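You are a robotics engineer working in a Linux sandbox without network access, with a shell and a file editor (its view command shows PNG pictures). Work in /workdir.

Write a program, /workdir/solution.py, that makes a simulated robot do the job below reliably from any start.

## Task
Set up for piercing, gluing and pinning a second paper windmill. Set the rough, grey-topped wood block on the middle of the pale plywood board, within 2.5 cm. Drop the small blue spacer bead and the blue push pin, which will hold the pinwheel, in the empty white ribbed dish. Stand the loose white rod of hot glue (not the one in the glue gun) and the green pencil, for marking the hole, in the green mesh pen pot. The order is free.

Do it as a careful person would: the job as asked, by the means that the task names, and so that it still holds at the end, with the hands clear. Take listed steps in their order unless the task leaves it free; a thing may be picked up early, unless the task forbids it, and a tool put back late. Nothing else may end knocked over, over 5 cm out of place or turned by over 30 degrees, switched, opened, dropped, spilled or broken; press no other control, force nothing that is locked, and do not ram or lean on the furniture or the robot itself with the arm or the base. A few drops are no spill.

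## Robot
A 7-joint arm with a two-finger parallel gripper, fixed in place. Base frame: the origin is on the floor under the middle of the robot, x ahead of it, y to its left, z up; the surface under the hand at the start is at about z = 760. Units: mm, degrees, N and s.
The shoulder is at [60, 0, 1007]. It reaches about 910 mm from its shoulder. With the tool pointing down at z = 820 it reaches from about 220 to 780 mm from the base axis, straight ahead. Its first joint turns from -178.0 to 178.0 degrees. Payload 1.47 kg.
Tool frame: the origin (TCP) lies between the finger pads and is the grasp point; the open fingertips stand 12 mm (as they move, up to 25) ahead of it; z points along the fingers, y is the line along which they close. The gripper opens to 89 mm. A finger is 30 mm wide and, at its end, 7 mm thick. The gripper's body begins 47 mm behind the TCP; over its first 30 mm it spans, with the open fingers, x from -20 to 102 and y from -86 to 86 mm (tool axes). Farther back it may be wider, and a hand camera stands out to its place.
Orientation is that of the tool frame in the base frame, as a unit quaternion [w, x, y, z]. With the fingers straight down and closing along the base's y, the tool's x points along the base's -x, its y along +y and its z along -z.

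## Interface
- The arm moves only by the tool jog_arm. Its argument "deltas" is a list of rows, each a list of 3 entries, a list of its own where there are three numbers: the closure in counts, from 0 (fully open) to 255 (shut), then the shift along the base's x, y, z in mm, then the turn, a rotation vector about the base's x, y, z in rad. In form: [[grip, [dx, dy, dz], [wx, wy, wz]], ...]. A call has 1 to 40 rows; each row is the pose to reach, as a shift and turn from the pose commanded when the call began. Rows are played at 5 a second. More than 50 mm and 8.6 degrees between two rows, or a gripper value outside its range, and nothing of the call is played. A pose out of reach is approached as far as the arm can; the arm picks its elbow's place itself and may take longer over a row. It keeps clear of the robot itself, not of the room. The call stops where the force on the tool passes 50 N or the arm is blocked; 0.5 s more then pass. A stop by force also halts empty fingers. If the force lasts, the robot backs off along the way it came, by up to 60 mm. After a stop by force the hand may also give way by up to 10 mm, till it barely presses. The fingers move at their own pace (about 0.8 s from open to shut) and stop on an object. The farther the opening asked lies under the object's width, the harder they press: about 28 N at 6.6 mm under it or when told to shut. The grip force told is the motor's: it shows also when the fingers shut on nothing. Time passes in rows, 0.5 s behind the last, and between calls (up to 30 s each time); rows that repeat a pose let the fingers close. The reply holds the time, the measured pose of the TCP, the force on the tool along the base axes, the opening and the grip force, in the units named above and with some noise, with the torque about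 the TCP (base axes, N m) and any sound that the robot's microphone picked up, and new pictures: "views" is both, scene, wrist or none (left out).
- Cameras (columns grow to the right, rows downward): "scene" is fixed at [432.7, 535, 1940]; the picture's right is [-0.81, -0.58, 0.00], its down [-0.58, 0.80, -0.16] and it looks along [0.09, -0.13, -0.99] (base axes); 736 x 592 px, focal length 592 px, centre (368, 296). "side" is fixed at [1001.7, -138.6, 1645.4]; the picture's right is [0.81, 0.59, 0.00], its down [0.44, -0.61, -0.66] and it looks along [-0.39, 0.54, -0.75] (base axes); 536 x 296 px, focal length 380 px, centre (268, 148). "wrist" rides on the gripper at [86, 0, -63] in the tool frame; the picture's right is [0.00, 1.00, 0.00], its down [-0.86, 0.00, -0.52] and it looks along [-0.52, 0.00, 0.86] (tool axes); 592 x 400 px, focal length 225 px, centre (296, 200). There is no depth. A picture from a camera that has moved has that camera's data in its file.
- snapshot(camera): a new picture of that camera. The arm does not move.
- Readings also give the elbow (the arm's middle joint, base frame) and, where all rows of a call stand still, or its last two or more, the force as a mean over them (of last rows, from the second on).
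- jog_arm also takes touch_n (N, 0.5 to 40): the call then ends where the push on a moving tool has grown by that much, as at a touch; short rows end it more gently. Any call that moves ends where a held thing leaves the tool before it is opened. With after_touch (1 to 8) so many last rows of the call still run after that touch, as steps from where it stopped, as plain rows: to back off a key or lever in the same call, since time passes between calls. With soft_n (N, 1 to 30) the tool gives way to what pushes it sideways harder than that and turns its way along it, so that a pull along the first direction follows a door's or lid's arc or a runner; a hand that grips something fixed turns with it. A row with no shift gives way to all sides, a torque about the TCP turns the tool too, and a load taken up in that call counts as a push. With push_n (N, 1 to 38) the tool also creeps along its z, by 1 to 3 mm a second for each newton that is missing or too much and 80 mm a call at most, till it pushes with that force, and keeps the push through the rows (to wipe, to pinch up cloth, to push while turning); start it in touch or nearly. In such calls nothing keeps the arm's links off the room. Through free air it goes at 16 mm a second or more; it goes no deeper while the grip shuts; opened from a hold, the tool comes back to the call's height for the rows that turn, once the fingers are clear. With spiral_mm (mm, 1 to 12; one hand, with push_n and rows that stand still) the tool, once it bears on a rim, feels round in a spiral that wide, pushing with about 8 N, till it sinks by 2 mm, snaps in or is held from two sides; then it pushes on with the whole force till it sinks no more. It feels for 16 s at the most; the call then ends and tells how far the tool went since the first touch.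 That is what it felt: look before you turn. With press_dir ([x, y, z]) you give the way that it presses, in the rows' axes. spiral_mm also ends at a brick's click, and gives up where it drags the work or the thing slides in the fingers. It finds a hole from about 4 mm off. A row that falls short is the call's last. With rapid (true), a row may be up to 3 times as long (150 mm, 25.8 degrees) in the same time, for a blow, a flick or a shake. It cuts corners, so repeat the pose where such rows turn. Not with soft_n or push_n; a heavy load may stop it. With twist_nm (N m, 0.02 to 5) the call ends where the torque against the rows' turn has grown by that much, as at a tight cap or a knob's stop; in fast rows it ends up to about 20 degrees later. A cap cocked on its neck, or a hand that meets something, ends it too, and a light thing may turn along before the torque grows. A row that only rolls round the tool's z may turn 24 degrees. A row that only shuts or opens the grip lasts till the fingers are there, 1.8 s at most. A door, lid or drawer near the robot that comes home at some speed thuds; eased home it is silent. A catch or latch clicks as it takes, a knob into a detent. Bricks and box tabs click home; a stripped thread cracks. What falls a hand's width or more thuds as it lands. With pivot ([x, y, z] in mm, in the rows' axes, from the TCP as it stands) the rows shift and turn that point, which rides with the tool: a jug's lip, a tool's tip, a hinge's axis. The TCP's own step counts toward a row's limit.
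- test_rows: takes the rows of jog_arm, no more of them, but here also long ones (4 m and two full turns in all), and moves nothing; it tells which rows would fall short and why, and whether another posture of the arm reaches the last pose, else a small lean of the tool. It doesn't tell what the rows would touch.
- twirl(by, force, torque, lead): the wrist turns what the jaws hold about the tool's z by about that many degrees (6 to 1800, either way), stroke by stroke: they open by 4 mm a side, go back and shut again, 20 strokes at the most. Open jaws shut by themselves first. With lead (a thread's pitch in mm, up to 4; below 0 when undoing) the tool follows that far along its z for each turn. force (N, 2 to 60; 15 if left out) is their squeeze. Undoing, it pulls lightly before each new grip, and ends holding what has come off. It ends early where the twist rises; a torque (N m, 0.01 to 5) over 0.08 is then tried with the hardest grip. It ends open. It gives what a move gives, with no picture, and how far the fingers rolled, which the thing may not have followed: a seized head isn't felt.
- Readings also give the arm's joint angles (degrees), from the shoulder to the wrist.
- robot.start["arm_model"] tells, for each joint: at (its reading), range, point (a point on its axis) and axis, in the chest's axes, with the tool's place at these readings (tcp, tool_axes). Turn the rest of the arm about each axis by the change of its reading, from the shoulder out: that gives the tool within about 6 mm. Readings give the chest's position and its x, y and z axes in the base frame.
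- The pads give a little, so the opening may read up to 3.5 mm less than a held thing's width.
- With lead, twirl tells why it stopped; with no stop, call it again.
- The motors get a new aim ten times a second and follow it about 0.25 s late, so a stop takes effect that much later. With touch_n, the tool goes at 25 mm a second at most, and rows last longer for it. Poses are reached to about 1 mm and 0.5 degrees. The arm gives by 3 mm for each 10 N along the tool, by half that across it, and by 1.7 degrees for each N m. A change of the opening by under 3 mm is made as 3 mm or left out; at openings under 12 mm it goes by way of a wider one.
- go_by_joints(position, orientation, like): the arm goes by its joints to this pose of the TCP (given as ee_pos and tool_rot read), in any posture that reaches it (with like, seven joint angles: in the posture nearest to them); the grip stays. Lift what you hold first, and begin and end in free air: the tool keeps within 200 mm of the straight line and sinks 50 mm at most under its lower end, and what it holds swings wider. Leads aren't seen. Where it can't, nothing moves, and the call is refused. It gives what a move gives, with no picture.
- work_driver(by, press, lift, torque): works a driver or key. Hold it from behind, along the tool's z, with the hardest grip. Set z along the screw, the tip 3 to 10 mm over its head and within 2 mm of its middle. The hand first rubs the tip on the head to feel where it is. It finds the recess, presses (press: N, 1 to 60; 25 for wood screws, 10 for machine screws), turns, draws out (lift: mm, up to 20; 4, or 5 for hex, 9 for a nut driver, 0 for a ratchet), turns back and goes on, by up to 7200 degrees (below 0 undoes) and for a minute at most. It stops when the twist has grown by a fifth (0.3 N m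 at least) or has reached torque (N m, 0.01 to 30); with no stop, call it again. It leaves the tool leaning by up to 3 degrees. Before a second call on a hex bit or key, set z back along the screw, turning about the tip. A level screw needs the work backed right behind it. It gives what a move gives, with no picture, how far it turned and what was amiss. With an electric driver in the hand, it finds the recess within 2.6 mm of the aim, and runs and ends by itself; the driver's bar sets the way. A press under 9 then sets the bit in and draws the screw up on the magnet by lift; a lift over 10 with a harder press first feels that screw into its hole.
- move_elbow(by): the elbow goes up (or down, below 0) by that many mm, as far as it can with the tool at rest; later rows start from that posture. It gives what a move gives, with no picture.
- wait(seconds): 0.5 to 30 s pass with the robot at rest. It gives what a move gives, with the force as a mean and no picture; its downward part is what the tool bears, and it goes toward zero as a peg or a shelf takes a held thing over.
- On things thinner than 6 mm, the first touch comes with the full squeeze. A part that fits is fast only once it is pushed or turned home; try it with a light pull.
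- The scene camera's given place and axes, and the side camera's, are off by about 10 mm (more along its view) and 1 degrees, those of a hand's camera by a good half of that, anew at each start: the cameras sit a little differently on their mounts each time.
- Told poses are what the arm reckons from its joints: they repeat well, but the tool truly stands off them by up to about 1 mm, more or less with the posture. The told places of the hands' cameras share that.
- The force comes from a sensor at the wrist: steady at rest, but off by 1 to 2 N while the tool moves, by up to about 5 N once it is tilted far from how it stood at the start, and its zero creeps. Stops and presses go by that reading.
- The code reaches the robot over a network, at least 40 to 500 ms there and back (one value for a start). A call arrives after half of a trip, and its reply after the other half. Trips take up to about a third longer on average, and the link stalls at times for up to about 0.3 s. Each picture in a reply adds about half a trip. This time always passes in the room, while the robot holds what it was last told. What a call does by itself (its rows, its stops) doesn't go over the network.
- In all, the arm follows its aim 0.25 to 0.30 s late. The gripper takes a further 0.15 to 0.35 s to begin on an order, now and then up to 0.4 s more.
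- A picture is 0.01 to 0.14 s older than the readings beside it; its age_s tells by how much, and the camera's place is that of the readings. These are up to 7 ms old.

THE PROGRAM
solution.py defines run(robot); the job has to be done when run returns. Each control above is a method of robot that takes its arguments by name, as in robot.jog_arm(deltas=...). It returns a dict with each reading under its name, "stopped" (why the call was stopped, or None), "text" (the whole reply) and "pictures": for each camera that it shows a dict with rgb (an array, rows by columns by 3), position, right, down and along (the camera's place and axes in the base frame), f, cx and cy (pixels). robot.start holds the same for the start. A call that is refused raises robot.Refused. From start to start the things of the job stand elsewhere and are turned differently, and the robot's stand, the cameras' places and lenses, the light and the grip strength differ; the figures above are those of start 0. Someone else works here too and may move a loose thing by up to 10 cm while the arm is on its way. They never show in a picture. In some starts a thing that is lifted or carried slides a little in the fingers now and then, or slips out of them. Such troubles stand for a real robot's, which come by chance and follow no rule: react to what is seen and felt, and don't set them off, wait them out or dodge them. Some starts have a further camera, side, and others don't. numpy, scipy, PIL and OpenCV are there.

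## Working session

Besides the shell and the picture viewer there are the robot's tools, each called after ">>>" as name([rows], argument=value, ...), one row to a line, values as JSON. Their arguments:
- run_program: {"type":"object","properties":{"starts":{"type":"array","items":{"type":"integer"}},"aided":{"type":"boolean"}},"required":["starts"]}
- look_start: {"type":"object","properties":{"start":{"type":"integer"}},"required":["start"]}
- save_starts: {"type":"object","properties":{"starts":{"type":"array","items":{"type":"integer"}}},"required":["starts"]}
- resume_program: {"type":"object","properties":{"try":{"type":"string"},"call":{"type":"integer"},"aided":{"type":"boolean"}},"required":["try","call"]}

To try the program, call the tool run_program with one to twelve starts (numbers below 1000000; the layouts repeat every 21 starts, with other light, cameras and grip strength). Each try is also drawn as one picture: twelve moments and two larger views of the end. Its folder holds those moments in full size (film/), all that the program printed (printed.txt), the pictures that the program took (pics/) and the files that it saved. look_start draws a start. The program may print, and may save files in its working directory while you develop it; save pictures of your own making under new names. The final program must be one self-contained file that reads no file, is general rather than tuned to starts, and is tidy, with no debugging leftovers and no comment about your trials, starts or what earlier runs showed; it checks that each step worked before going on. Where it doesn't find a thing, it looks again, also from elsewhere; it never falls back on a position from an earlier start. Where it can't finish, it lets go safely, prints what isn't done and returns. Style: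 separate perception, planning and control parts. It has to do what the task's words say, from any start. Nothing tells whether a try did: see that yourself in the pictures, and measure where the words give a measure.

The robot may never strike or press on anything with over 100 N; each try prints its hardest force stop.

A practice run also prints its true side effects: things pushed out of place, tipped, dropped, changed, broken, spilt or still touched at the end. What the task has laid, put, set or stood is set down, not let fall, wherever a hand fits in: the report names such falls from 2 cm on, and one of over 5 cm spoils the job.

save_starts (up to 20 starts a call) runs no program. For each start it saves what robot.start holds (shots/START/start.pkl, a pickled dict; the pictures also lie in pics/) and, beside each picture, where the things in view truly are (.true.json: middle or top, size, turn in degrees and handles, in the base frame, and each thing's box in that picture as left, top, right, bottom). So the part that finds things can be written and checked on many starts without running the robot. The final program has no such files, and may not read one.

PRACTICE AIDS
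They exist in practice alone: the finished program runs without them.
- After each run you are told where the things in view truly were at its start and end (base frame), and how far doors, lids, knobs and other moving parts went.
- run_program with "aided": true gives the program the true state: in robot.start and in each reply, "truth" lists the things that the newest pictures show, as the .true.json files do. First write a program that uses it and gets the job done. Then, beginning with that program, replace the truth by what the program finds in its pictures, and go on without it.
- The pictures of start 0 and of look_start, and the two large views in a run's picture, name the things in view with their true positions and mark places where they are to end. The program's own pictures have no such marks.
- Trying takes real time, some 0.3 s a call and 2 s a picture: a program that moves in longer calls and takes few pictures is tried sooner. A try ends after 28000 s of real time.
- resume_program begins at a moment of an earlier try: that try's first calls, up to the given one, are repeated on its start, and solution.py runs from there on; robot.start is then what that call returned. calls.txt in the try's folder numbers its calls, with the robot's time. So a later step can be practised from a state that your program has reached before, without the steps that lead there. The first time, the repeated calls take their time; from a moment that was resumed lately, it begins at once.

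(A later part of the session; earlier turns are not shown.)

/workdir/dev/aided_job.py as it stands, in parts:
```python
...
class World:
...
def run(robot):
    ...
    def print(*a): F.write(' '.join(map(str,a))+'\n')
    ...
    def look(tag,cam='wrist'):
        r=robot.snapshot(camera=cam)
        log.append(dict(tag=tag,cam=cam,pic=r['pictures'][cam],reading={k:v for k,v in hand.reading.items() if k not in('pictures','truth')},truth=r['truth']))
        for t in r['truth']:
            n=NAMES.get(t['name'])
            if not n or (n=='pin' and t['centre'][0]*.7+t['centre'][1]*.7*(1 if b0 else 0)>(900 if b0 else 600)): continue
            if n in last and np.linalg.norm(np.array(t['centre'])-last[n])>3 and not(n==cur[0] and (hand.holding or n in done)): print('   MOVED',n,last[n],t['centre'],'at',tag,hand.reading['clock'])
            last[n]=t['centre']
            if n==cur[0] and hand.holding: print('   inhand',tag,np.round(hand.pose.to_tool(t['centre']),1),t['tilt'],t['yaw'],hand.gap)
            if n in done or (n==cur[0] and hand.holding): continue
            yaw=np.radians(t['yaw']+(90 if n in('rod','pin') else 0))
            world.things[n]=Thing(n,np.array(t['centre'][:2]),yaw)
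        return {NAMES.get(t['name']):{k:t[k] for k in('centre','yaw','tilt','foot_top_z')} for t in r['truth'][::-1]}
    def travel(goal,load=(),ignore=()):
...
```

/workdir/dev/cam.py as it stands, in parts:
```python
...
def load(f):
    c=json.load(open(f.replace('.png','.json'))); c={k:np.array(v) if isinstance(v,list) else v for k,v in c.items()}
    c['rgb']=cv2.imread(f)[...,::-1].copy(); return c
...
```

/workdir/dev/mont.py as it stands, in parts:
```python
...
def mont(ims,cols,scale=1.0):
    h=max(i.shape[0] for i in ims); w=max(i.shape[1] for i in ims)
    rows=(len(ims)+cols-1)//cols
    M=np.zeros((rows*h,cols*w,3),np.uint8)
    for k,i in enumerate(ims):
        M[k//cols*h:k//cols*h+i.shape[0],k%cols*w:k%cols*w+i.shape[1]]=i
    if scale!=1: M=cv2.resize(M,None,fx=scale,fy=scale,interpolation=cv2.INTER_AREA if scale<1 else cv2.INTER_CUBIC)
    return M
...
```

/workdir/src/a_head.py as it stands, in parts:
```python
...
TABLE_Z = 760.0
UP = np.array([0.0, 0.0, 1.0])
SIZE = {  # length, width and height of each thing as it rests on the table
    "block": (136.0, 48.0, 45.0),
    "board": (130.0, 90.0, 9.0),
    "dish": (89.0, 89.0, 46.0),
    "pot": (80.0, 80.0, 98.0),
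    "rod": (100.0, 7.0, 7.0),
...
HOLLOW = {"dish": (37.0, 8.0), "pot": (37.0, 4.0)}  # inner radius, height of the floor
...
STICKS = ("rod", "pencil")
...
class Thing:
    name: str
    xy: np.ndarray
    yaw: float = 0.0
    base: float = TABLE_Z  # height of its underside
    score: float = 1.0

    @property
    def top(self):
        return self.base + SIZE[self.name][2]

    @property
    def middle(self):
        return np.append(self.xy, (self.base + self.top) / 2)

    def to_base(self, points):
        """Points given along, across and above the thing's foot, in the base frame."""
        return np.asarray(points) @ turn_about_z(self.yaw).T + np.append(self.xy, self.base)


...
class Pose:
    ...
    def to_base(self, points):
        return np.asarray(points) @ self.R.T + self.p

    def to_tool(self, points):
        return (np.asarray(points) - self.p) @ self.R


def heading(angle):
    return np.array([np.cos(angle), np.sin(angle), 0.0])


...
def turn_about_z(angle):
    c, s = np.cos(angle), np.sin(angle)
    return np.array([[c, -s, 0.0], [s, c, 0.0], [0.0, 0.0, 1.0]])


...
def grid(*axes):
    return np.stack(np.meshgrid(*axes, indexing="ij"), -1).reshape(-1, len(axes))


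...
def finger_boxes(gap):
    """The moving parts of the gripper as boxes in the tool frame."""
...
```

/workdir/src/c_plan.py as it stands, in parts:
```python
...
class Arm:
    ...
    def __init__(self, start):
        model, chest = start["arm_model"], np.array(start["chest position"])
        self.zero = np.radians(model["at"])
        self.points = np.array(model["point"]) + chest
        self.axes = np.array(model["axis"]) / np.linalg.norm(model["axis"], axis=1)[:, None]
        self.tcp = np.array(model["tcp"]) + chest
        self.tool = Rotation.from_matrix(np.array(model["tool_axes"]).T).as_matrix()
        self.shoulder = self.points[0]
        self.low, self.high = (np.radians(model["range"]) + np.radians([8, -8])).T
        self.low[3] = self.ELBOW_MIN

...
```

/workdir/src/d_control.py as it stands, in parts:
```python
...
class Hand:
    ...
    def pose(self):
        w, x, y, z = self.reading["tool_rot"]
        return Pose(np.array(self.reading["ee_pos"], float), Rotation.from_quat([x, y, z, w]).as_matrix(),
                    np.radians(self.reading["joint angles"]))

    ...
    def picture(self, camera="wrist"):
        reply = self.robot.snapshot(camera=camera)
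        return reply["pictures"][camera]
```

```bash
cd /workdir; for d in $(ls -d runs/*|tail -6); do echo $d; grep -E 'MOVED|TROUBLE|Error|now|end|release|grasp' $d/dbg.txt | cut -c1-125; done
```

```text
runs/006_start13
   grasp [360. 229. 785.] az -5 tilt 0 gap 30.0 cost 0.3 t 0.6
   release [436. 195. 804.] az 0 tilt 0 cost 0.1 clear 9.0
   end {'centre': [435.0, 195.0, 771.0], 'yaw': 3.0, 'tilt': 0, 'foot_top_z': [768.0, 774.0]} [436.0, 195.0, 783.0]
   grasp [395. 296. 785.] az 45 tilt 0 gap 30.0 cost 0.1 t 0.6
   release [436. 195. 804.] az 40 tilt 0 cost 0.1 clear 9.0
   end {'centre': [424.0, 190.0, 780.0], 'yaw': -140.0, 'tilt': 180, 'foot_top_z': [768.0, 792.0]} [436.0, 195.0, 783.0]
   grasp [287. 435. 794.] az 135 tilt 0 gap 76.0 cost 0.4 t 0.4
KeyError: 'yaw'
   grasp [393. 436. 789.] az 45 tilt 30 gap 26.0 cost 7.4 t 2.6
KeyError: 'yaw'
   grasp [633.  95. 789.] az 130 tilt 30 gap 26.0 cost 3.5 t 1.2
KeyError: 'yaw'
runs/006_start2
   grasp [645. 438. 787.] az 35 tilt 10 gap 30.0 cost 1.1 t 0.4
   release [585. 301. 804.] az 40 tilt 0 cost 0.1 clear 9.0
   end {'centre': [579.0, 294.0, 771.0], 'yaw': 64.0, 'tilt': 0, 'foot_top_z': [768.0, 774.0]} [585.0, 301.0, 783.0]
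   grasp [495. 328. 785.] az 30 tilt 0 gap 30.0 cost 2.5 t 0.8
   release [585. 301. 804.] az 20 tilt 0 cost 0.1 clear 9.0
   end {'centre': [603.0, 309.0, 773.0], 'yaw': -70.0, 'tilt': 94, 'foot_top_z': [766.0, 780.0]} [585.0, 301.0, 783.0]
   grasp [141. 674. 794.] az 135 tilt 20 gap 76.0 cost 3.0 t 0.8
KeyError: 'yaw'
   grasp [499. 471. 789.] az 45 tilt 30 gap 26.0 cost 5.5 t 1.1
KeyError: 'yaw'
   grasp [579. 447. 789.] az 61 tilt 30 gap 26.0 cost 3.2 t 0.8
KeyError: 'yaw'
runs/006_start3
   grasp [540. 429. 785.] az 42 tilt 0 gap 30.0 cost 0.0 t 0.5
   release [498. 296. 804.] az 40 tilt 0 cost 0.0 clear 9.0
   end {'centre': [498.0, 296.0, 771.0], 'yaw': 22.0, 'tilt': 0, 'foot_top_z': [768.0, 774.0]} [498.0, 296.0, 783.0]
   grasp [395. 367. 785.] az 45 tilt 0 gap 30.0 cost 0.1 t 0.4
   release [498. 296. 804.] az 40 tilt 0 cost 0.1 clear 9.0
   end {'centre': [495.0, 295.0, 778.0], 'yaw': -59.0, 'tilt': 126, 'foot_top_z': [766.0, 790.0]} [498.0, 296.0, 783.0]
   grasp [215. 763. 794.] az 135 tilt 30 gap 76.0 cost 5.5 t 0.5
KeyError: 'yaw'
   grasp [393. 506. 789.] az 45 tilt 30 gap 26.0 cost 5.6 t 1.5
KeyError: 'yaw'
   grasp [268. 387. 789.] az 14 tilt 30 gap 26.0 cost 3.3 t 0.9
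   release [594. 166. 888.] az 80 tilt 48 cost 2.7 clear 13.6
   end {'centre': [594.0, 155.0, 835.0], 'yaw': 78.0, 'tilt': 54, 'foot_top_z': [763.0, 907.0]} [595.0, 171.0, 809.0]
runs/006_start5
   grasp [376. 525. 785.] az 55 tilt 0 gap 30.0 cost 0.2 t 0.7
KeyError: 'yaw'
   grasp [470. 302. 785.] az 60 tilt 0 gap 30.0 cost 2.5 t 0.5
   release [495. 211. 804.] az 60 tilt 0 cost 0.1 clear 9.0
   end {'centre': [486.0, 222.0, 773.0], 'yaw': 142.0, 'tilt': 94, 'foot_top_z': [766.0, 779.0]} [495.0, 211.0, 783.0]
   grasp [157. 552. 794.] az 135 tilt 0 gap 76.0 cost 0.4 t 0.3
KeyError: 'yaw'
   grasp [464. 436. 789.] az 45 tilt 30 gap 26.0 cost 5.6 t 1.7
KeyError: 'yaw'
   grasp [690. 466. 789.] az 23 tilt 30 gap 26.0 cost 3.0 t 0.9
   release [719. 136. 888.] az 120 tilt 48 cost 2.8 clear 13.6
KeyError: 'yaw'
   MOVED pencil [728.0, 120.0, 965.0] [537.0, 193.0, 1038.0] at final 92.7
   MOVED pencil [537.0, 193.0, 1038.0] [254.0, 477.0, 1038.0] at final 96.4
runs/006_start6
   grasp [207. 429. 785.] az 77 tilt 0 gap 30.0 cost 0.2 t 0.4
KeyError: 'yaw'
   grasp [395. 296. 785.] az 45 tilt 0 gap 30.0 cost 0.1 t 0.5
   release [423. 191. 804.] az 40 tilt 0 cost 0.1 clear 9.0
   end {'centre': [450.0, 188.0, 773.0], 'yaw': 135.0, 'tilt': 94, 'foot_top_z': [766.0, 779.0]} [423.0, 191.0, 783.0]
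   grasp [135. 552. 794.] az 135 tilt 0 gap 76.0 cost 0.4 t 0.4
KeyError: 'yaw'
   grasp [393. 436. 789.] az 45 tilt 30 gap 26.0 cost 5.9 t 1.7
KeyError: 'yaw'
   grasp [614. 393. 789.] az 87 tilt 30 gap 26.0 cost 3.2 t 0.9
KeyError: 'yaw'
runs/006_start8
   grasp [428. 198. 785.] az 31 tilt 0 gap 30.0 cost 0.2 t 0.7
KeyError: 'yaw'
   grasp [489. -20. 785.] az -30 tilt 0 gap 30.0 cost 3.2 t 0.6
   release [ 508. -112.  804.] az -20 tilt 0 cost 0.1 clear 9.0
   end {'centre': [526.0, -119.0, 773.0], 'yaw': -112.0, 'tilt': 94, 'foot_top_z': [766.0, 779.0]} [508.0, -112.0, 783.0]
   grasp [413. 531. 794.] az 90 tilt 0 gap 76.0 cost 0.4 t 0.6
KeyError: 'yaw'
   grasp [586.  80. 789.] az 0 tilt 30 gap 26.0 cost 7.0 t 2.3
KeyError: 'yaw'
   grasp [725.  10. 789.] az -8 tilt 30 gap 26.0 cost 3.1 t 1.0
KeyError: 'yaw'
```

```bash
cd /workdir; sed -i "s/{k:t\[k\] for k in/{k:t.get(k) for k in/" dev/aided_job.py; cat src/a_head.py src/c_plan.py src/d_control.py dev/aided_job.py > solution.py
```

```text
(no output)
```

>>> run_program(starts=[2,3,5,6,8,13,9,16], aided=true)

```text
start 2: the program ran to its end; ended at 206 s after 156 calls; force stops 0; side effects: none; picture: runs/007_start2/film.png
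truly, at the start (base frame, mm): rough wood block middle [140.0, 675.0, 782.0], turned -45.0 degrees; plywood base board middle [499.0, 648.0, 764.0], turned -166.0 degrees; paint dish middle [585.0, 301.0, 783.0], turned 41.0 degrees; hot glue refill middle [523.0, 495.0, 763.0], turned -45.0 degrees; pen pot middle [759.0, 64.0, 809.0], turned 12.0 degrees; wooden windmill stand middle [1026.0, 719.0, 782.0], turned 41.0 degrees; pencil middle [596.0, 478.0, 764.0], turned 61.0 degrees
truly, at the end (base frame, mm): rough wood block middle [501.0, 648.0, 791.0], turned -136.0 degrees; plywood base board middle [499.0, 648.0, 764.0], turned -166.0 degrees; spacer bead middle [576.0, 292.0, 771.0], turned 66.0 degrees; paint dish middle [585.0, 301.0, 783.0], turned 41.0 degrees; push pin middle [604.0, 306.0, 773.0], turned -70.0 degrees; hot glue refill middle [758.0, 64.0, 803.0], turned 164.0 degrees; pen pot middle [759.0, 64.0, 809.0], turned 12.0 degrees; wooden windmill stand middle [1026.0, 719.0, 782.0], turned 41.0 degrees; pencil middle [769.0, 50.0, 836.0], turned 100.0 degrees
truly, parts that move: chequered pinwheel hub turns from 0 (shut) to 360 (open) degrees: 0 at the start, 0 to 0 on the way, 0 at the end; glue gun switch slides from 0 (shut) to 8 (open) mm: 0 at the start, 0 to 0 on the way, 0 at the end; glue gun trigger slides from 0 (shut) to 12 (open) mm: -0 at the start, -0 to -0 on the way, -0 at the end

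start 3: the program ran to its end; ended at 220 s after 158 calls; force stops 0; side effects: none; picture: runs/007_start3/film.png
truly, at the start (base frame, mm): rough wood block middle [213.0, 765.0, 782.0], turned -45.0 degrees; plywood base board middle [338.0, 606.0, 764.0], turned -125.0 degrees; paint dish middle [498.0, 296.0, 783.0], turned -33.0 degrees; hot glue refill middle [417.0, 530.0, 763.0], turned -45.0 degrees; pen pot middle [595.0, 171.0, 809.0], turned -6.0 degrees; wooden windmill stand middle [912.0, 743.0, 782.0], turned -45.0 degrees; pencil middle [302.0, 396.0, 764.0], turned 14.0 degrees
truly, at the end (base frame, mm): rough wood block middle [338.0, 606.0, 791.0], turned -125.0 degrees; plywood base board middle [338.0, 606.0, 764.0], turned -125.0 degrees; spacer bead middle [495.0, 294.0, 771.0], turned 6.0 degrees; paint dish middle [498.0, 296.0, 783.0], turned -33.0 degrees; push pin middle [502.0, 263.0, 772.0], turned -93.0 degrees; hot glue refill middle [597.0, 173.0, 803.0], turned -133.0 degrees; pen pot middle [595.0, 171.0, 809.0], turned -6.0 degrees; wooden windmill stand middle [912.0, 743.0, 782.0], turned -45.0 degrees; pencil middle [592.0, 154.0, 836.0], turned 108.0 degrees
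truly, parts that move: chequered pinwheel hub turns from 0 (shut) to 360 (open) degrees: 0 at the start, 0 to 0 on the way, 0 at the end

start 5: the program ran to its end; ended at 200 s after 155 calls; force stops 0; side effects: none; picture: runs/007_start5/film.png
truly, at the start (base frame, mm): rough wood block middle [157.0, 552.0, 782.0], turned -45.0 degrees; plywood base board middle [273.0, 438.0, 764.0], turned -58.0 degrees; spacer bead middle [376.0, 525.0, 763.0], turned 100.0 degrees; paint dish middle [495.0, 211.0, 783.0], turned 124.0 degrees; push pin middle [466.0, 296.0, 764.0], turned -45.0 degrees; hot glue refill middle [488.0, 460.0, 763.0], turned -45.0 degrees; pen pot middle [716.0, 141.0, 809.0], turned 61.0 degrees; wooden windmill stand middle [983.0, 672.0, 782.0], turned -45.0 degrees; pencil middle [723.0, 480.0, 764.0], turned -157.0 degrees
truly, at the end (base frame, mm): rough wood block middle [274.0, 439.0, 791.0], turned -58.0 degrees; plywood base board middle [273.0, 438.0, 764.0], turned -58.0 degrees; spacer bead middle [496.0, 210.0, 771.0], turned 103.0 degrees; paint dish middle [495.0, 211.0, 783.0], turned 124.0 degrees; push pin middle [488.0, 200.0, 780.0], turned -76.0 degrees; hot glue refill middle [713.0, 137.0, 804.0], turned 53.0 degrees; pen pot middle [716.0, 141.0, 809.0], turned 61.0 degrees; wooden windmill stand middle [983.0, 672.0, 782.0], turned -45.0 degrees; pencil middle [716.0, 157.0, 836.0], turned 108.0 degrees
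truly, parts that move: chequered pinwheel hub turns from 0 (shut) to 360 (open) degrees: 0 at the start, 0 to 0 on the way, 0 at the end; glue gun trigger slides from 0 (shut) to 12 (open) mm: -0 at the start, -0 to -0 on the way, -0 at the end; glue gun switch slides from 0 (shut) to 8 (open) mm: 0 at the start, 0 to 0 on the way, 0 at the end

start 6: the program ran to its end; ended at 201 s after 168 calls; force stops 0; side effects: none; picture: runs/007_start6/film.png
truly, at the start (base frame, mm): rough wood block middle [135.0, 552.0, 782.0], turned -45.0 degrees; plywood base board middle [293.0, 542.0, 764.0], turned 144.0 degrees; paint dish middle [423.0, 191.0, 783.0], turned -23.0 degrees; push pin middle [395.0, 296.0, 764.0], turned -45.0 degrees; hot glue refill middle [417.0, 460.0, 763.0], turned -45.0 degrees; pen pot middle [700.0, 26.0, 809.0], turned 126.0 degrees; wooden windmill stand middle [924.0, 707.0, 782.0], turned -134.0 degrees; pencil middle [616.0, 428.0, 764.0], turned -93.0 degrees
truly, at the end (base frame, mm): rough wood block middle [292.0, 542.0, 791.0], turned -36.0 degrees; plywood base board middle [293.0, 543.0, 764.0], turned 144.0 degrees; spacer bead middle [424.0, 192.0, 771.0], turned -175.0 degrees; paint dish middle [423.0, 191.0, 783.0], turned -23.0 degrees; push pin middle [424.0, 188.0, 778.0], turned -60.0 degrees; hot glue refill middle [701.0, 26.0, 803.0], turned -177.0 degrees; pen pot middle [700.0, 26.0, 809.0], turned 126.0 degrees; wooden windmill stand middle [924.0, 707.0, 782.0], turned -134.0 degrees; pencil middle [711.0, 14.0, 836.0], turned -33.0 degrees
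truly, parts that move: chequered pinwheel hub turns from 0 (shut) to 360 (open) degrees: 0 at the start, 0 to 0 on the way, 0 at the end; glue gun switch slides from 0 (shut) to 8 (open) mm: 0 at the start, 0 to 0 on the way, 0 at the end; glue gun trigger slides from 0 (shut) to 12 (open) mm: -0 at the start, -0 to -0 on the way, -0 at the end

start 8: the program ran to its end; ended at 191 s after 158 calls; force stops 0; side effects: none; picture: runs/007_start8/film.png
truly, at the start (base frame, mm): rough wood block middle [413.0, 531.0, 782.0], turned -90.0 degrees; plywood base board middle [538.0, 179.0, 764.0], turned 159.0 degrees; paint dish middle [508.0, -112.0, 783.0], turned -134.0 degrees; hot glue refill middle [620.0, 80.0, 763.0], turned -90.0 degrees; pen pot middle [576.0, -355.0, 809.0], turned 162.0 degrees; wooden windmill stand middle [1120.0, -120.0, 782.0], turned -90.0 degrees; pencil middle [760.0, 5.0, 764.0], turned 172.0 degrees
truly, at the end (base frame, mm): rough wood block middle [539.0, 178.0, 791.0], turned 159.0 degrees; plywood base board middle [538.0, 179.0, 764.0], turned 160.0 degrees; paint dish middle [508.0, -112.0, 783.0], turned -134.0 degrees; push pin middle [507.0, -109.0, 778.0], turned -174.0 degrees; hot glue refill middle [620.0, 80.0, 763.0], turned -90.0 degrees; pen pot middle [576.0, -355.0, 809.0], turned 162.0 degrees; wooden windmill stand middle [1120.0, -120.0, 782.0], turned -90.0 degrees; pencil middle [581.0, -339.0, 836.0], turned 68.0 degrees
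truly, parts that move: chequered pinwheel hub turns from 0 (shut) to 360 (open) degrees: 0 at the start, 0 to 0 on the way, 0 at the end

start 13: the program ran to its end; ended at 219 s after 157 calls; force stops 0; side effects: none; picture: runs/007_start13/film.png
truly, at the start (base frame, mm): rough wood block middle [287.0, 435.0, 782.0], turned -45.0 degrees; plywood base board middle [365.0, 610.0, 764.0], turned -126.0 degrees; paint dish middle [436.0, 195.0, 783.0], turned 41.0 degrees; hot glue refill middle [417.0, 460.0, 763.0], turned -45.0 degrees; pen pot middle [548.0, 82.0, 809.0], turned -53.0 degrees; wooden windmill stand middle [943.0, 723.0, 782.0], turned -144.0 degrees; pencil middle [602.0, 132.0, 764.0], turned 130.0 degrees
truly, at the end (base frame, mm): rough wood block middle [366.0, 610.0, 791.0], turned -126.0 degrees; plywood base board middle [365.0, 610.0, 764.0], turned -126.0 degrees; spacer bead middle [436.0, 195.0, 771.0], turned 2.0 degrees; paint dish middle [436.0, 195.0, 783.0], turned 41.0 degrees; hot glue refill middle [548.0, 79.0, 803.0], turned -96.0 degrees; pen pot middle [548.0, 82.0, 809.0], turned -53.0 degrees; wooden windmill stand middle [943.0, 723.0, 782.0], turned -144.0 degrees; pencil middle [534.0, 89.0, 835.0], turned -3.0 degrees
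truly, parts that move: chequered pinwheel hub turns from 0 (shut) to 360 (open) degrees: 0 at the start, 0 to 0 on the way, 0 at the end; glue gun trigger slides from 0 (shut) to 12 (open) mm: -0 at the start, -0 to -0 on the way, -0 at the end

start 9: the program ran to its end; ended at 192 s after 154 calls; force stops 0; side effects: none; picture: runs/007_start9/film.png
truly, at the start (base frame, mm): rough wood block middle [359.0, 436.0, 782.0], turned -45.0 degrees; plywood base board middle [437.0, 656.0, 764.0], turned -106.0 degrees; spacer bead middle [365.0, 353.0, 763.0], turned -138.0 degrees; paint dish middle [619.0, 465.0, 783.0], turned -130.0 degrees; hot glue refill middle [488.0, 531.0, 763.0], turned -45.0 degrees; pen pot middle [684.0, 335.0, 809.0], turned 136.0 degrees; wooden windmill stand middle [983.0, 743.0, 782.0], turned -45.0 degrees; pencil middle [566.0, 219.0, 764.0], turned -40.0 degrees
truly, at the end (base frame, mm): rough wood block middle [437.0, 657.0, 791.0], turned -121.0 degrees; plywood base board middle [437.0, 656.0, 764.0], turned -106.0 degrees; spacer bead middle [627.0, 471.0, 771.0], turned -151.0 degrees; paint dish middle [619.0, 465.0, 783.0], turned -130.0 degrees; push pin middle [620.0, 468.0, 777.0], turned -60.0 degrees; hot glue refill middle [678.0, 335.0, 804.0], turned 159.0 degrees; pen pot middle [684.0, 335.0, 809.0], turned 136.0 degrees; wooden windmill stand middle [983.0, 743.0, 782.0], turned -45.0 degrees; pencil middle [697.0, 324.0, 836.0], turned -60.0 degrees
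truly, parts that move: chequered pinwheel hub turns from 0 (shut) to 360 (open) degrees: 0 at the start, 0 to 0 on the way, 0 at the end; glue gun trigger slides from 0 (shut) to 12 (open) mm: -0 at the start, -0 to -0 on the way, -0 at the end

start 16: the program ran to its end; ended at 236 s after 165 calls; force stops 0; side effects: none; picture: runs/007_start16/film.png
truly, at the start (base frame, mm): rough wood block middle [52.0, 649.0, 782.0], turned -45.0 degrees; plywood base board middle [291.0, 615.0, 764.0], turned -179.0 degrees; spacer bead middle [253.0, 451.0, 763.0], turned 65.0 degrees; paint dish middle [693.0, 180.0, 783.0], turned -68.0 degrees; hot glue refill middle [452.0, 495.0, 763.0], turned -45.0 degrees; pen pot middle [761.0, 47.0, 809.0], turned -127.0 degrees; wooden windmill stand middle [937.0, 717.0, 782.0], turned -60.0 degrees; pencil middle [363.0, 349.0, 764.0], turned -114.0 degrees
truly, at the end (base frame, mm): rough wood block middle [291.0, 615.0, 791.0], turned 1.0 degrees; plywood base board middle [291.0, 615.0, 764.0], turned -179.0 degrees; paint dish middle [693.0, 180.0, 783.0], turned -68.0 degrees; hot glue refill middle [758.0, 48.0, 803.0], turned 162.0 degrees; pen pot middle [761.0, 47.0, 809.0], turned -127.0 degrees; wooden windmill stand middle [937.0, 717.0, 782.0], turned -60.0 degrees; pencil middle [768.0, 32.0, 836.0], turned -87.0 degrees
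truly, parts that move: glue gun trigger slides from 0 (shut) to 12 (open) mm: -0 at the start, -0 to -0 on the way, -0 at the end; chequered pinwheel hub turns from 0 (shut) to 360 (open) degrees: 0 at the start, 0 to 0 on the way, 0 at the end; glue gun switch slides from 0 (shut) to 8 (open) mm: 0 at the start, 0 to 0 on the way, 0 at the end
```

```bash
cd /workdir; for d in runs/007*; do echo $d; grep -E 'MOVED|TROUBLE|Error|now' $d/dbg.txt | cut -c1-125;  grep -A0 -E '^   end' $d/dbg.txt | tail -2 | cut -c1-100; python3 - <<E
import re,numpy as np
last=None
for l in open('$d/dbg.txt'):
    if l.startswith('=='): last=None
    m=re.match(r'   inhand (.*) \[(.*)\] (.*)',l)
    if m:
        v=np.array(m[2].split(),float)
        if last is not None and np.linalg.norm(v-last)>2.5: print('   slide',m[1],last,v,m[3])
        last=v
    m=re.match(r'   gap .*expect \[(.*)\]',l)
    if m: last=np.array(m[1].split(),float)
E
done
```

```text
runs/007_start13
--
   end {'centre': [534.0, 89.0, 835.0], 'yaw': -3.0, 'tilt': 95, 'foot_top_z': [762.0, 908.0]} [548.
   slide over block [-1.   0.9 11.5] [ 0.8  1.4 15.7] 0 -126.0 48.1
runs/007_start16
   MOVED rod [762.0, 59.0, 810.0] [758.0, 48.0, 803.0] at check pencil 228.8
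--
   end {'centre': [768.0, 32.0, 836.0], 'yaw': -87.0, 'tilt': 57, 'foot_top_z': [763.0, 909.0]} [761
runs/007_start2
   MOVED rod [762.0, 64.0, 803.0] [758.0, 64.0, 803.0] at check pencil 199.5
--
   end {'centre': [769.0, 50.0, 836.0], 'yaw': 100.0, 'tilt': 58, 'foot_top_z': [762.0, 909.0]} [759
runs/007_start3
--
   end {'centre': [592.0, 154.0, 836.0], 'yaw': 108.0, 'tilt': 58, 'foot_top_z': [762.0, 909.0]} [59
   slide lifted bead [ 0.   0.  21.8] [-3.2 -0.4 21.2] 1 0.0 12.0
runs/007_start5
   MOVED rod [724.0, 133.0, 811.0] [713.0, 137.0, 804.0] at check pencil 194.8
--
   end {'centre': [716.0, 157.0, 836.0], 'yaw': 108.0, 'tilt': 69, 'foot_top_z': [763.0, 910.0]} [71
runs/007_start6
   MOVED block [135.0, 552.0, 782.0] [115.0, 622.0, 782.0] at near block 87.1
   TROUBLE moved None 76.0 [135.5 551.7 841.2] 87.1
   MOVED block [115.0, 622.0, 782.0] [110.0, 638.0, 782.0] at lost block 92.7
   now {'centre': [110.0, 638.0, 782.0], 'yaw': -44.0, 'tilt': 0, 'foot_top_z': [760.0, 805.0]}
--
   end {'centre': [711.0, 14.0, 836.0], 'yaw': -33.0, 'tilt': 64, 'foot_top_z': [763.0, 910.0]} [700
runs/007_start8
   MOVED block [413.0, 531.0, 782.0] [473.0, 540.0, 782.0] at near block 93.6
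   TROUBLE moved None 76.0 [413.3 530.9 841.3] 93.6
   now {'centre': [473.0, 540.0, 782.0], 'yaw': -86.0, 'tilt': 0, 'foot_top_z': [760.0, 805.0]}
   TROUBLE it slipped out of the fingers None 0.0 [506.4 420.7 835.7] 113.9
   MOVED block [473.0, 540.0, 818.0] [488.0, 491.0, 782.0] at lost block 118.5
   now {'centre': [488.0, 491.0, 782.0], 'yaw': -100.0, 'tilt': 0, 'foot_top_z': [760.0, 805.0]}
IndexError: too many indices for array: array is 1-dimensional, but 3 were indexed
--
   end {'centre': [581.0, -339.0, 836.0], 'yaw': 68.0, 'tilt': 56, 'foot_top_z': [763.0, 908.0]} [57
runs/007_start9
   MOVED rod [682.0, 346.0, 810.0] [678.0, 335.0, 804.0] at check pencil 186.1
--
   end {'centre': [697.0, 324.0, 836.0], 'yaw': -60.0, 'tilt': 57, 'foot_top_z': [763.0, 910.0]} [68
```

```bash
cd /workdir; cat > dev/colstat.py <<'E'
import json,cv2,numpy as np,sys
sys.path.insert(0,'dev'); from cam import *
from collections import defaultdict
S=defaultdict(list)
for s in range(40):
    c=load(f'shots/{s}/pics/000_wrist.png'); im=c['rgb'].astype(float)
    w=(im[...,0]-im[...,1])/(im[...,0]+im[...,1]+20); cl=im[w>0.3]; S['cloth'].append(np.median(cl,0))
    for t in json.load(open(f'shots/{s}/pics/000_wrist.true.json'))['things']:
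        if 'box' not in t: continue
        l,tp,r,b=t['box']
        if b>245 or l<=0 or tp<=0 or r>=591: continue
        p=im[tp:b+1,l:r+1].reshape(-1,3); n=t['name']
        def top(v,k): return np.median(p[np.argsort(-v)[:k]],0)
        cy,cx=(tp+b)//2,(l+r)//2
        if n=='hot glue refill': S[n].append(top(p[:,2],30))
        if n in('pencil','pen pot'): S[n].append(top(p[:,1]-p[:,0]+(p[:,1]-p[:,2]),50 if n=='pencil' else 300))
        if n in('spacer bead','push pin'): S[n].append(top(p[:,2]-p[:,1],6))
        if n in('plywood base board','paint dish'): S[n].append(np.median(im[cy-6:cy+6,cx-6:cx+6].reshape(-1,3),0))
        if n=='paint dish': S['rim'].append(top(p[:,2],200))
        if n=='rough wood block': S[n].append(top(p[:,2],400))
for n,v in S.items():
    v=np.array(v); f=lambda a:np.round(np.percentile(a,[0,10,50,90,100]),2)
    print(n,len(v),'R',f(v[:,0]).astype(int),'G',f(v[:,1]).astype(int),'B',f(v[:,2]).astype(int),'\n     warm',f((v[:,0]-v[:,1])/(v[:,0]+v[:,1]+20)),'yel',f((v[:,1]-v[:,2])/(v[:,2]+v[:,1]+20)))
E
python3 dev/colstat.py; python3 - <<'E'
import pickle,sys,cv2,glob
sys.path.insert(0,'dev'); from mont import mont
ims=[]
for d in sorted(glob.glob('runs/007*')):
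    L=pickle.load(open(d+'/log.pkl','rb'))
    for tag in ('survey','final'):
        e=[e for e in L if e['tag']==tag][1]; i=e['pic']['rgb'][:300,:,::-1].copy(); cv2.putText(i,d[-7:],(3,18),0,0.6,(0,255,255),2); ims.append(i)
cv2.imwrite('view/a.png',mont(ims,4,0.8))
E
```

```text
cloth 40 R [171 196 219 241 255] G [ 65  73  82  94 115] B [42 44 53 64 80] 
     warm [0.36 0.4  0.42 0.44 0.46] yel [0.15 0.15 0.18 0.21 0.23]
plywood base board 24 R [157 175 196 232 255] G [148 159 177 213 233] B [117 121 137 157 182] 
     warm [0.02 0.03 0.04 0.05 0.08] yel [0.08 0.1  0.12 0.14 0.15]
spacer bead 17 R [44 54 66 89 94] G [ 64  73  87 103 115] B [123 131 150 180 207] 
     warm [-0.21 -0.16 -0.1  -0.06  0.  ] yel [-0.31 -0.28 -0.26 -0.24 -0.24]
paint dish 17 R [113 120 147 182 205] G [115 124 152 184 221] B [109 119 143 181 218] 
     warm [-0.04 -0.03 -0.01  0.    0.02] yel [-0.02 -0.01  0.01  0.04  0.05]
rim 17 R [191 205 229 255 255] G [195 197 215 247 255] B [186 189 208 247 255] 
     warm [-0.01  0.    0.02  0.03  0.03] yel [-0.01 -0.    0.01  0.03  0.03]
hot glue refill 30 R [194 206 236 255 255] G [186 197 224 255 255] B [170 188 209 246 255] 
     warm [0.   0.   0.02 0.05 0.05] yel [0.   0.01 0.03 0.04 0.05]
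pen pot 2 R [48 49 57 65 67] G [ 92  95 109 122 126] B [49 51 63 75 78] 
     warm [-0.28 -0.28 -0.28 -0.28 -0.28] yel [0.21 0.22 0.24 0.26 0.27]
pencil 19 R [ 70  75 105 132 146] G [ 84  89 106 134 150] B [ 48  52  63  93 129] 
     warm [-0.23 -0.1  -0.02  0.03  0.05] yel [0.07 0.16 0.23 0.25 0.26]
rough wood block 12 R [149 153 169 191 195] G [150 154 166 185 189] B [133 141 154 166 173] 
     warm [-0.02 -0.02  0.    0.02  0.03] yel [0.02 0.02 0.04 0.06 0.07]
push pin 10 R [ 76  87  98 114 132] G [ 67  70  78  86 110] B [121 122 143 162 190] 
     warm [-0.04  0.01  0.09  0.17  0.24] yel [-0.3  -0.29 -0.26 -0.24 -0.2 ]
```

View /workdir/view/a.png

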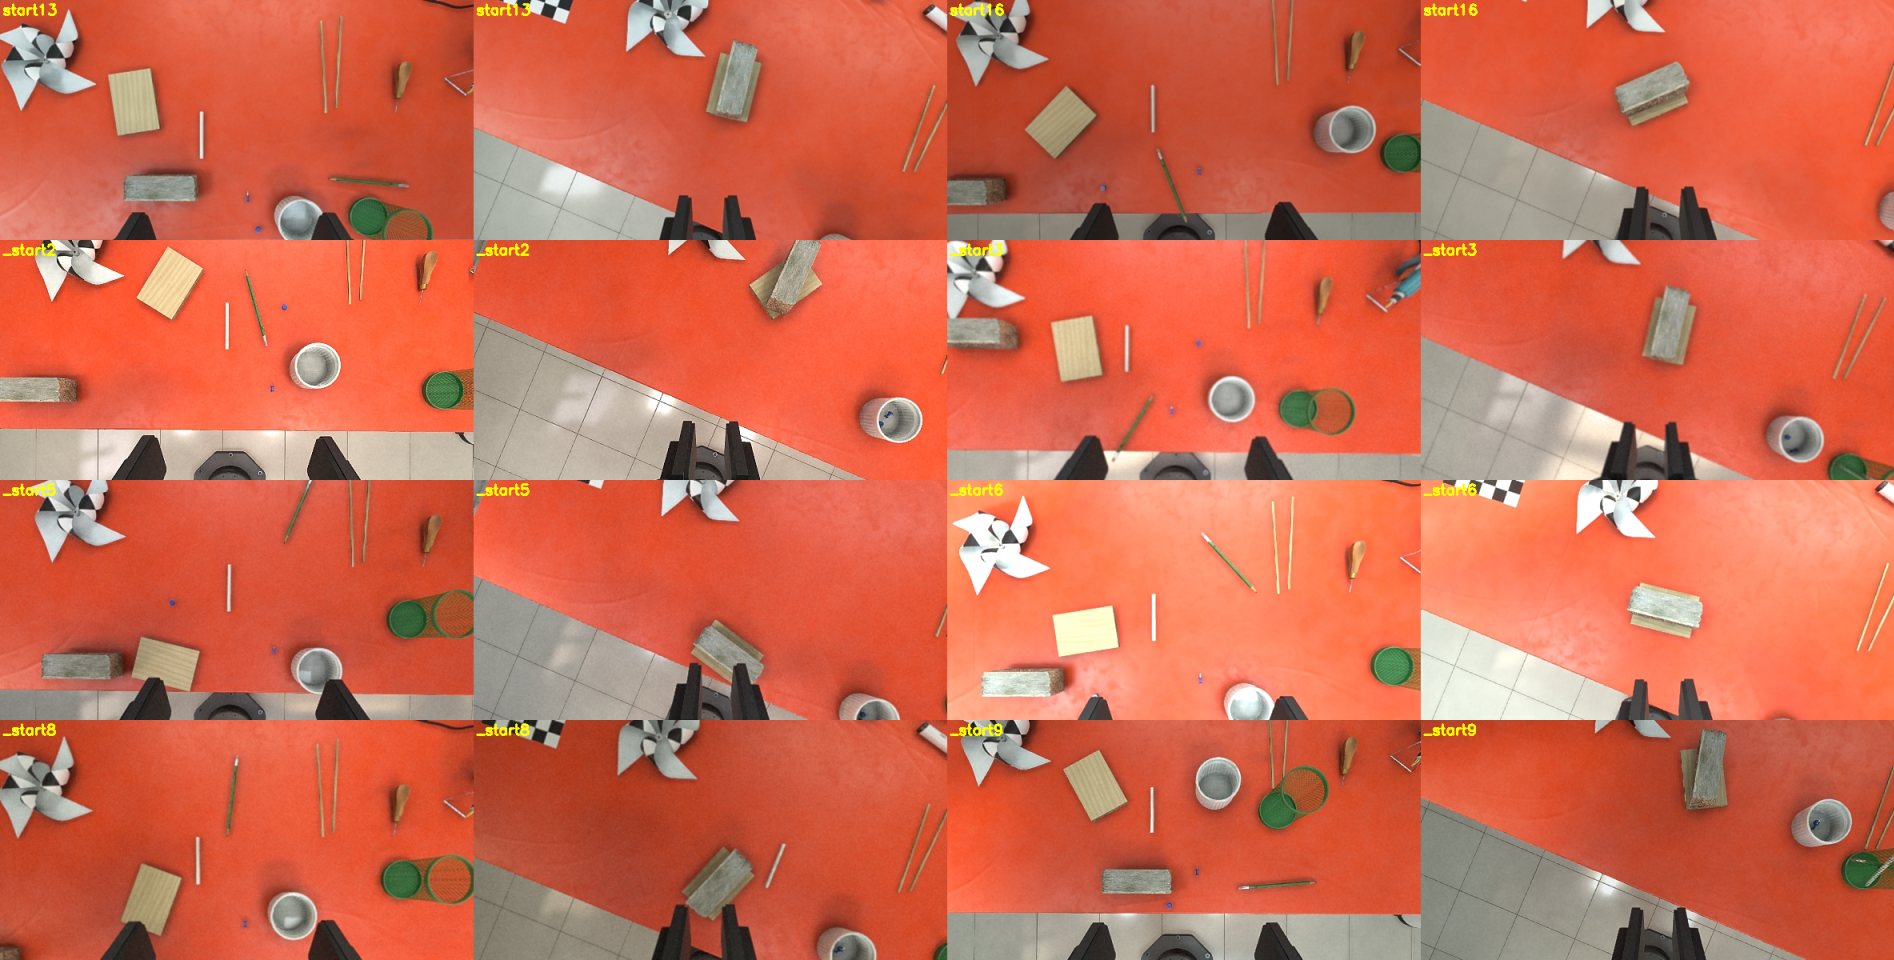

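```bash
cd /workdir; cat > src/b_see.py <<'E'
# ======================================================================================
# Perception
# ======================================================================================

CAMERA_PLACE = np.array([86.0, 0.0, -63.0])  # the hand camera in the tool frame, roughly
COLOUR = {"pot": "green", "dish": "bare", "block": "grey", "board": "tan", "rod": "white", "pencil": "green"}
SURE = {"pot": 0.3, "dish": 0.45, "block": 0.4, "board": 0.45, "rod": 0.4, "pencil": 0.3}
PAINTED = {"pencil": 136.0, "rod": 100.0}  # the length over which a stick has its colour


def ramp(value, nought, one):
    return np.clip((value - nought) / (one - nought), 0, 1)


def colour_maps(rgb):
    """How much each pixel looks like the red cloth and like each of the things."""
    r, g, b = cv2.GaussianBlur(rgb.astype(np.float32), (0, 0), 0.6).transpose(2, 0, 1)
    warm, yellow = (r - g) / (r + g + 20), (g - b) / (g + b + 20)
    light = np.median(r[warm > 0.3]) if (warm > 0.3).any() else 220.0
    neutral = ramp(yellow, 0.14, 0.06)
    return {"warm": warm,
            "dark": ramp(np.maximum(r, g), 0.75 * light, 0.2 * light),
            "bare": ramp(warm, 0.33, 0.12),
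            "grey": ramp(warm, 0.2, 0.06) * neutral * ramp(g, 0.15 * light, 0.3 * light),
            "tan": ramp(warm, 0.28, 0.1) * ramp(yellow, 0.04, 0.09) * ramp(warm, -0.1, -0.03),
            "white": ramp(warm, 0.3, 0.06) * neutral * ramp(b, 0.3 * light, 0.55 * light),
            "green": ramp(warm, 0.24, -0.02) * ramp(yellow, 0.04, 0.13) * ramp(r, 0.85 * light, 0.62 * light),
            "blue": -yellow}


class View:
    """A picture, with the camera's place and what can't be seen in it."""

    def __init__(self, picture):
        self.maps = colour_maps(picture["rgb"])
        self.shape = picture["rgb"].shape[:2]
        self.f, self.centre = picture["f"], np.array([picture["cx"], picture["cy"]]) - 0.5
        axes = np.column_stack([picture[k] for k in ("right", "down", "along")])
        self.camera = Pose(np.array(picture["position"], float), Rotation.from_matrix(axes).as_matrix())
        self.hidden = np.zeros(self.shape, bool)

    def remount(self, error):
        """Corrects the camera's place by a shift and a turn in its own axes."""
        told = self.camera
        self.camera = Pose(told.to_base(error[:3]), told.R @ Rotation.from_rotvec(error[3:]).as_matrix())

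    def project(self, points):
        seen = self.camera.to_tool(points)
        return self.centre + self.f * seen[..., :2] / np.maximum(seen[..., 2:], 1.0)

    def on_plane(self, pixels, z):
        """Where the pixels' rays meet a level; far off for those that point away from it."""
        flat = (np.asarray(pixels) - self.centre) / self.f
        rays = np.concatenate([flat, np.ones_like(flat[..., :1])], -1) @ self.camera.R.T
        return self.camera.p + rays * (z - self.camera.p[2]) / np.minimum(rays[..., 2:], -1e-3)

    def silhouette(self, points, margin=3):
        """The pixels that the convex hull of some points covers."""
        mask = np.zeros(self.shape, np.uint8)
        points = points[self.camera.to_tool(points)[:, 2] > 10.0]
        if len(points):
            hull = cv2.convexHull(np.round(self.project(points)).astype(np.int32))
            cv2.fillConvexPoly(mask, hull, 1)
            cv2.polylines(mask, [hull], True, 1, 2 * margin + 1)
        return mask > 0

    def hide_hand(self, pose, gap, load=()):
        for box in finger_boxes(gap) + [((-20, 20), (-52, 52), (-77, -47))]:
            self.hidden |= self.silhouette(pose.to_base(grid(*box)), 2)
        if len(load):
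            self.hidden |= self.silhouette(pose.to_base(load), 13)

    def layer(self, colour, behind=()):
        """A colour map, NaN where the hand or one of the given things is in the way."""
        hidden = self.hidden.copy()
        for thing in behind:
            hidden |= self.silhouette(hull_points(thing))
        return np.where(hidden, np.nan, self.maps[colour]).astype(np.float32)

    def sample(self, layer, points):
        u, v = np.moveaxis(self.project(points), -1, 0)
        return ndimage.map_coordinates(layer, [v, u], order=1, cval=np.nan)

    def from_above(self, layer, xs, ys, z):
        """The layer as a map of that level, indexed by x and then y."""
        return self.sample(layer, grid(xs, ys, [z])).reshape(len(xs), len(ys))


def mean_seen(values, axis=-1):
    seen = ~np.isnan(values)
    return np.where(seen, values, 0).sum(axis) / np.maximum(seen.sum(axis), 1)


def hull_points(thing, grow=0.0):
    length, width, height = np.add(SIZE[thing.name], (2 * grow, 2 * grow, 0))
    if thing.name in HOLLOW:
        ring = np.array([heading(a) for a in np.linspace(0, 2 * np.pi, 24)]) * width / 2
        return thing.to_base(np.vstack([ring, ring + UP * height]))
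    return thing.to_base(grid((-length / 2, length / 2), (-width / 2, width / 2), (0, height)))


def outline(name):
    """A thing's edges in its own frame: points, outward normals, how deep its colour goes
    behind them, and the height of the edge that shows where that side faces the camera."""
    length, width, height = SIZE[name]
    if name in HOLLOW:
        ring = np.array([heading(a) for a in np.arange(40) * np.pi / 20])
        edges = {"dish": [(44.5, 1, 10.0, 44.0, 0.0)],
                 "pot": [(40.5, 1, 2.0, 95.0, 95.0), (36.5, -1, 2.0, 95.0, 95.0), (40.0, 1, 10.0, 4.0, 4.0)]}
        parts = [(ring * radius + UP * z, ring * sense, np.full(40, depth), np.full(40, facing))
                 for radius, sense, depth, z, facing in edges[name]]
        return [np.concatenate(part) for part in zip(*parts)]
    length = PAINTED.get(name, length)
    z = height / 2 if name in STICKS else height
    along, across = np.linspace(-0.45, 0.45, 16) * length, np.linspace(-0.4, 0.4, 7) * width
    sides = [grid(along, [s * width / 2], [z]) for s in (1, -1)]
    ends = [grid([s * length / 2], across * (0.3 if name in STICKS else 1), [z]) for s in (1, -1)]
    normals = np.repeat([[0, 1, 0], [0, -1, 0], [1, 0, 0], [-1, 0, 0]], (16, 16, 7, 7), axis=0)
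    depth = np.where(normals[:, 0] == 0, min(width / 2, 10.0), 10.0)
    return np.vstack(sides + ends), normals, depth, np.full(len(depth), 2.0 if name == "board" else z)


OUTLINE = {name: outline(name) for name in COLOUR}


def edge_contrast(view, layer, thing, guesses, reach):
    """For each guess (x, y, yaw) and outline point: the colour inside less that outside."""
    points, normals, depth, facing_z = OUTLINE[thing.name]
    turn = np.exp(1j * guesses[:, 2:])
    at = (points[:, 0] + 1j * points[:, 1]) * turn + guesses[:, :1] + 1j * guesses[:, 1:2]
    out = (normals[:, 0] + 1j * normals[:, 1]) * turn
    facing = ((complex(*view.camera.p[:2]) - at) * out.conj()).real > 0
    z = thing.base + np.where(facing, facing_z, points[:, 2])
    if thing.name == "dish":
        at = at - out * facing * DISH_TAPER
    inside, outside = (view.sample(layer, np.stack([w.real, w.imag, z], -1))
                       for w in (at - out * np.minimum(reach, depth), at + out * reach))
    return inside - outside


DISH_TAPER = 3.0


def fit_outline(view, layer, thing, least_seen=0.5):
    """Settles a thing's outline on the picture; the score is NaN where too little of it shows."""
    best = np.append(thing.xy, thing.yaw)
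    pixel = np.linalg.norm(view.camera.p - thing.middle) / view.f
    lever = SIZE[thing.name][0] / 2
    for step, count in ((3.0, 4), (1.2, 2), (0.5, 2), (0.2, 2)):
        offsets = np.arange(-count, count + 1) * step
        moves = grid(offsets, offsets, [0.0] if thing.name in HOLLOW else offsets)
        guesses = best + moves / (1, 1, lever)
        contrast = sum(edge_contrast(view, layer, thing, guesses, max(step, pixel) * k) for k in (0.8, 1.8)) / 2
        best = guesses[np.argmax(mean_seen(contrast) - 1e-4 * np.linalg.norm(moves, axis=1))]
    contrast = edge_contrast(view, layer, thing, best[None], 1.5 + 1.5 * pixel)[0]
    seen = np.mean(~np.isnan(contrast))
    score = float(mean_seen(contrast))
    if thing.name in STICKS:
        score = min(score, *mean_seen(contrast[:32].reshape(2, 16)), 0.2 + mean_seen(contrast[32:]))
    return replace(thing, xy=best[:2], yaw=best[2], score=score if seen >= least_seen else np.nan, seen=seen)


def proposals(view, layer, name, allowed, count=4):
    """The places where a thing's flat shape matches the picture best."""
    length, width, height = SIZE[name]
    length, cell = PAINTED.get(name, length), 2.5 if name in STICKS else 4.0
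    xs, ys = (np.arange(-600, 600, cell) + c for c in view.camera.p[:2])
    plan = view.from_above(layer, xs, ys, TABLE_Z + (4.0 if name == "pot" or name in STICKS else height))
    open_to = allowed(grid(xs, ys)).reshape(plan.shape) & ~np.isnan(plan)
    if not open_to.any():
        return []
    pad = int((np.hypot(length, width) / 2 + 10) / cell)
    rows, columns = (slice(max(k.min() - pad, 0), k.max() + pad) for k in np.nonzero(open_to))
    xs, ys, plan, open_to = xs[rows], ys[columns], np.nan_to_num(plan[rows, columns]), open_to[rows, columns]
    span = np.arange(-pad, pad + 1) * cell
    yaws = [0.0] if name in HOLLOW else np.radians(np.arange(0, 180, 4 if name in STICKS else 10))
    replies = []
    for yaw in yaws:
        u, v = np.abs(grid(span, span) @ turn_about_z(yaw)[:2, :2]).T
        edge = np.hypot(u, v) - width / 2 if name in HOLLOW else np.maximum(u - length / 2, v - width / 2)
        body, rim = edge < 0, (edge > 1) & (edge < 9)
        kernel = (body / body.sum() - rim / rim.sum()).reshape(len(span), -1)
        replies.append(cv2.filter2D(plan, -1, kernel.astype(np.float32), borderType=cv2.BORDER_CONSTANT))
    reply = np.where(open_to, np.max(replies, 0), 0)
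    peaks = np.argwhere((reply == ndimage.maximum_filter(reply, int(50 / cell))) & (reply > 0.12))
    return [Thing(name, np.array([xs[i], ys[j]]), yaws[np.argmax([r[i, j] for r in replies])])
            for i, j in sorted(peaks, key=lambda ij: -reply[tuple(ij)])[:count]]


def blue_spots(view, z, behind=()):
    """Small blue blobs, as things lying at that level with their area in mm^2."""
    blue = view.layer("blue", behind)
    labels, _ = ndimage.label(np.nan_to_num(blue) > 0.06)
    cut = set(labels[ndimage.binary_dilation(np.isnan(blue), iterations=1, border_value=1)])
    spots = []
    for label, (rows, columns) in ndimage.value_indices(labels, ignore_value=0).items():
        weight = blue[rows, columns]
        if label in cut or len(rows) < 3 or weight.max() < 0.13:
            continue
        pixels = np.column_stack([columns, rows])
        xy = view.on_plane(pixels, z + 4.0)[:, :2]
        middle = np.average(xy, axis=0, weights=weight)
        steps = view.on_plane(pixels.mean(0) + [[0, 0], [1, 0], [0, 1]], z + 4.0)[:, :2]
        area = len(rows) * abs(np.linalg.det(steps[1:] - steps[0]))
        spread, axes = np.linalg.eigh(np.cov(xy.T, aweights=weight) + 0.5 * np.eye(2))
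        if 20 < area < 450:
            spots.append(Thing("bead", middle, np.arctan2(axes[1, 1], axes[0, 1]), z, float(weight.max()),
                               slender=np.sqrt(spread[1] / spread[0]), area=area))
    return spots


E
python3 - <<'E'
s=open('/workdir/src/a_head.py').read()
s=s.replace("    score: float = 1.0\n","    score: float = 1.0  # how well it matched the picture\n    seen: float = 1.0  # the share of its outline that showed\n    slender: float = 1.0  # length over width, of a blue spot\n    area: float = 0.0\n")
open('/workdir/src/a_head.py','w').write(s)
E
cat > dev/lib.py <<'E'
import pickle,glob,sys,time,types
src=''.join(open('/workdir/src/'+f).read() for f in ('a_head.py','b_see.py','c_plan.py'))
exec(compile(src,'all','exec'))
NAMES={'rough wood block':'block','plywood base board':'board','paint dish':'dish','pen pot':'pot','hot glue refill':'rod','pencil':'pencil','spacer bead':'bead','push pin':'pin'}
def rpose(r):
    w,x,y,z=r['tool_rot']; return Pose(np.array(r['ee_pos'],float),Rotation.from_quat([x,y,z,w]).as_matrix())
def truths(e):
    T={}
    for t in e['truth']:
        n=NAMES.get(t['name'])
        if not n or np.hypot(t['centre'][0]-60,t['centre'][1])>900: continue
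        base=t['foot_top_z'][0]; flat=t['foot_top_z'][1]-base<SIZE[n][2]+6
        if flat and base<771: T[n]=Thing(n,np.array(t['centre'][:2]),np.radians(t['yaw']+(90 if n in('rod','pin') else 0)),760. if base<763 else base)
    return T
def mkview(e,err=None):
    v=View(e['pic'])
    if err is not None: v.remount(err)
    if e['cam']=='wrist': v.hide_hand(rpose(e['reading']),e['reading']['finger_gap'])
    return v
E
cat > dev/truecal.py <<'E'
# camera error of each logged run from the true places of bead, rod, board
from lib import *
import os
C=pickle.load(open('dev/cal.pkl','rb')) if os.path.exists('dev/cal.pkl') else {}
for d in sys.argv[1:]:
    L=[e for e in pickle.load(open(d+'/log.pkl','rb')) if e['cam']=='wrist' and e['tag'].split()[0] in('start','survey','hover','near','check','final')]
    err=np.zeros(6)
    for it in range(2):
        obs=[]
        for e in L:
            v=mkview(e,err); T=truths(e); raw=View(e['pic']); tall=[T[n] for n in('pot','dish','block') if n in T]
            for n in('rod','board'):
                if n not in T or (n=='board' and 'block' in T and T['block'].base>765): continue
                f=fit_outline(v,v.layer(COLOUR[n],tall),T[n],0.99)
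                if f.score>0.5: obs.append((raw,T[n].middle,v.project(f.middle),n))
            if 'bead' in T and T['bead'].base<763:
                for s in blue_spots(v,760.):
                    if np.linalg.norm(s.xy-T['bead'].xy)<15: obs.append((raw,T['bead'].middle,v.project(np.append(s.xy,764.)),'bead'))
        def res(x):
            out=[]
            for raw,P,u,n in obs:
                c=raw.camera; raw.remount(x); out.append((raw.project(P)-u)/(0.3+0.6*225/np.linalg.norm(P-c.p))); raw.camera=c
            return np.r_[np.concatenate(out),x[:3]/6,x[3:]/0.012]
        r=least_squares(res,err,loss='soft_l1',x_scale=[1,1,1,.003,.003,.003]); err=r.x
    C[d]=err; print(d,len(obs),np.round(err[:3],1),np.round(np.degrees(err[3:]),2),'rms',np.round(np.std(r.fun),2))
pickle.dump(C,open('dev/cal.pkl','wb'))
E
time python3 dev/truecal.py runs/005_start0 runs/007_start*
```

```text
runs/005_start0 18 [-0.   0.7 -4.5] [-0.24 -0.28  0.07] rms 0.59
runs/007_start13 12 [ 1.2 -3.2  9.5] [ 0.23  0.6  -0.21] rms 0.65
runs/007_start16 15 [-2.8  0.5  6.5] [-0.37 -0.36  0.25] rms 0.62
runs/007_start2 15 [0.9 3.9 2.4] [-0.11 -0.29 -0.36] rms 0.69
runs/007_start3 17 [ 2.6  2.2 -2.9] [-0.15  0.27 -0.58] rms 0.67
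runs/007_start5 18 [-3.6 -0.7  2.9] [-0.54 -0.13 -0.37] rms 0.72
runs/007_start6 12 [-2.1 -6.3  8.5] [ 0.43 -0.43  0.4 ] rms 0.69
runs/007_start8 15 [3.  1.9 9.6] [0.1  0.14 0.26] rms 0.49
runs/007_start9 17 [ 0.4 -1.8 -2.3] [ 0.28 -0.02  0.28] rms 0.99
real	0m18.146s
user	0m16.925s
sys	0m0.506s
```

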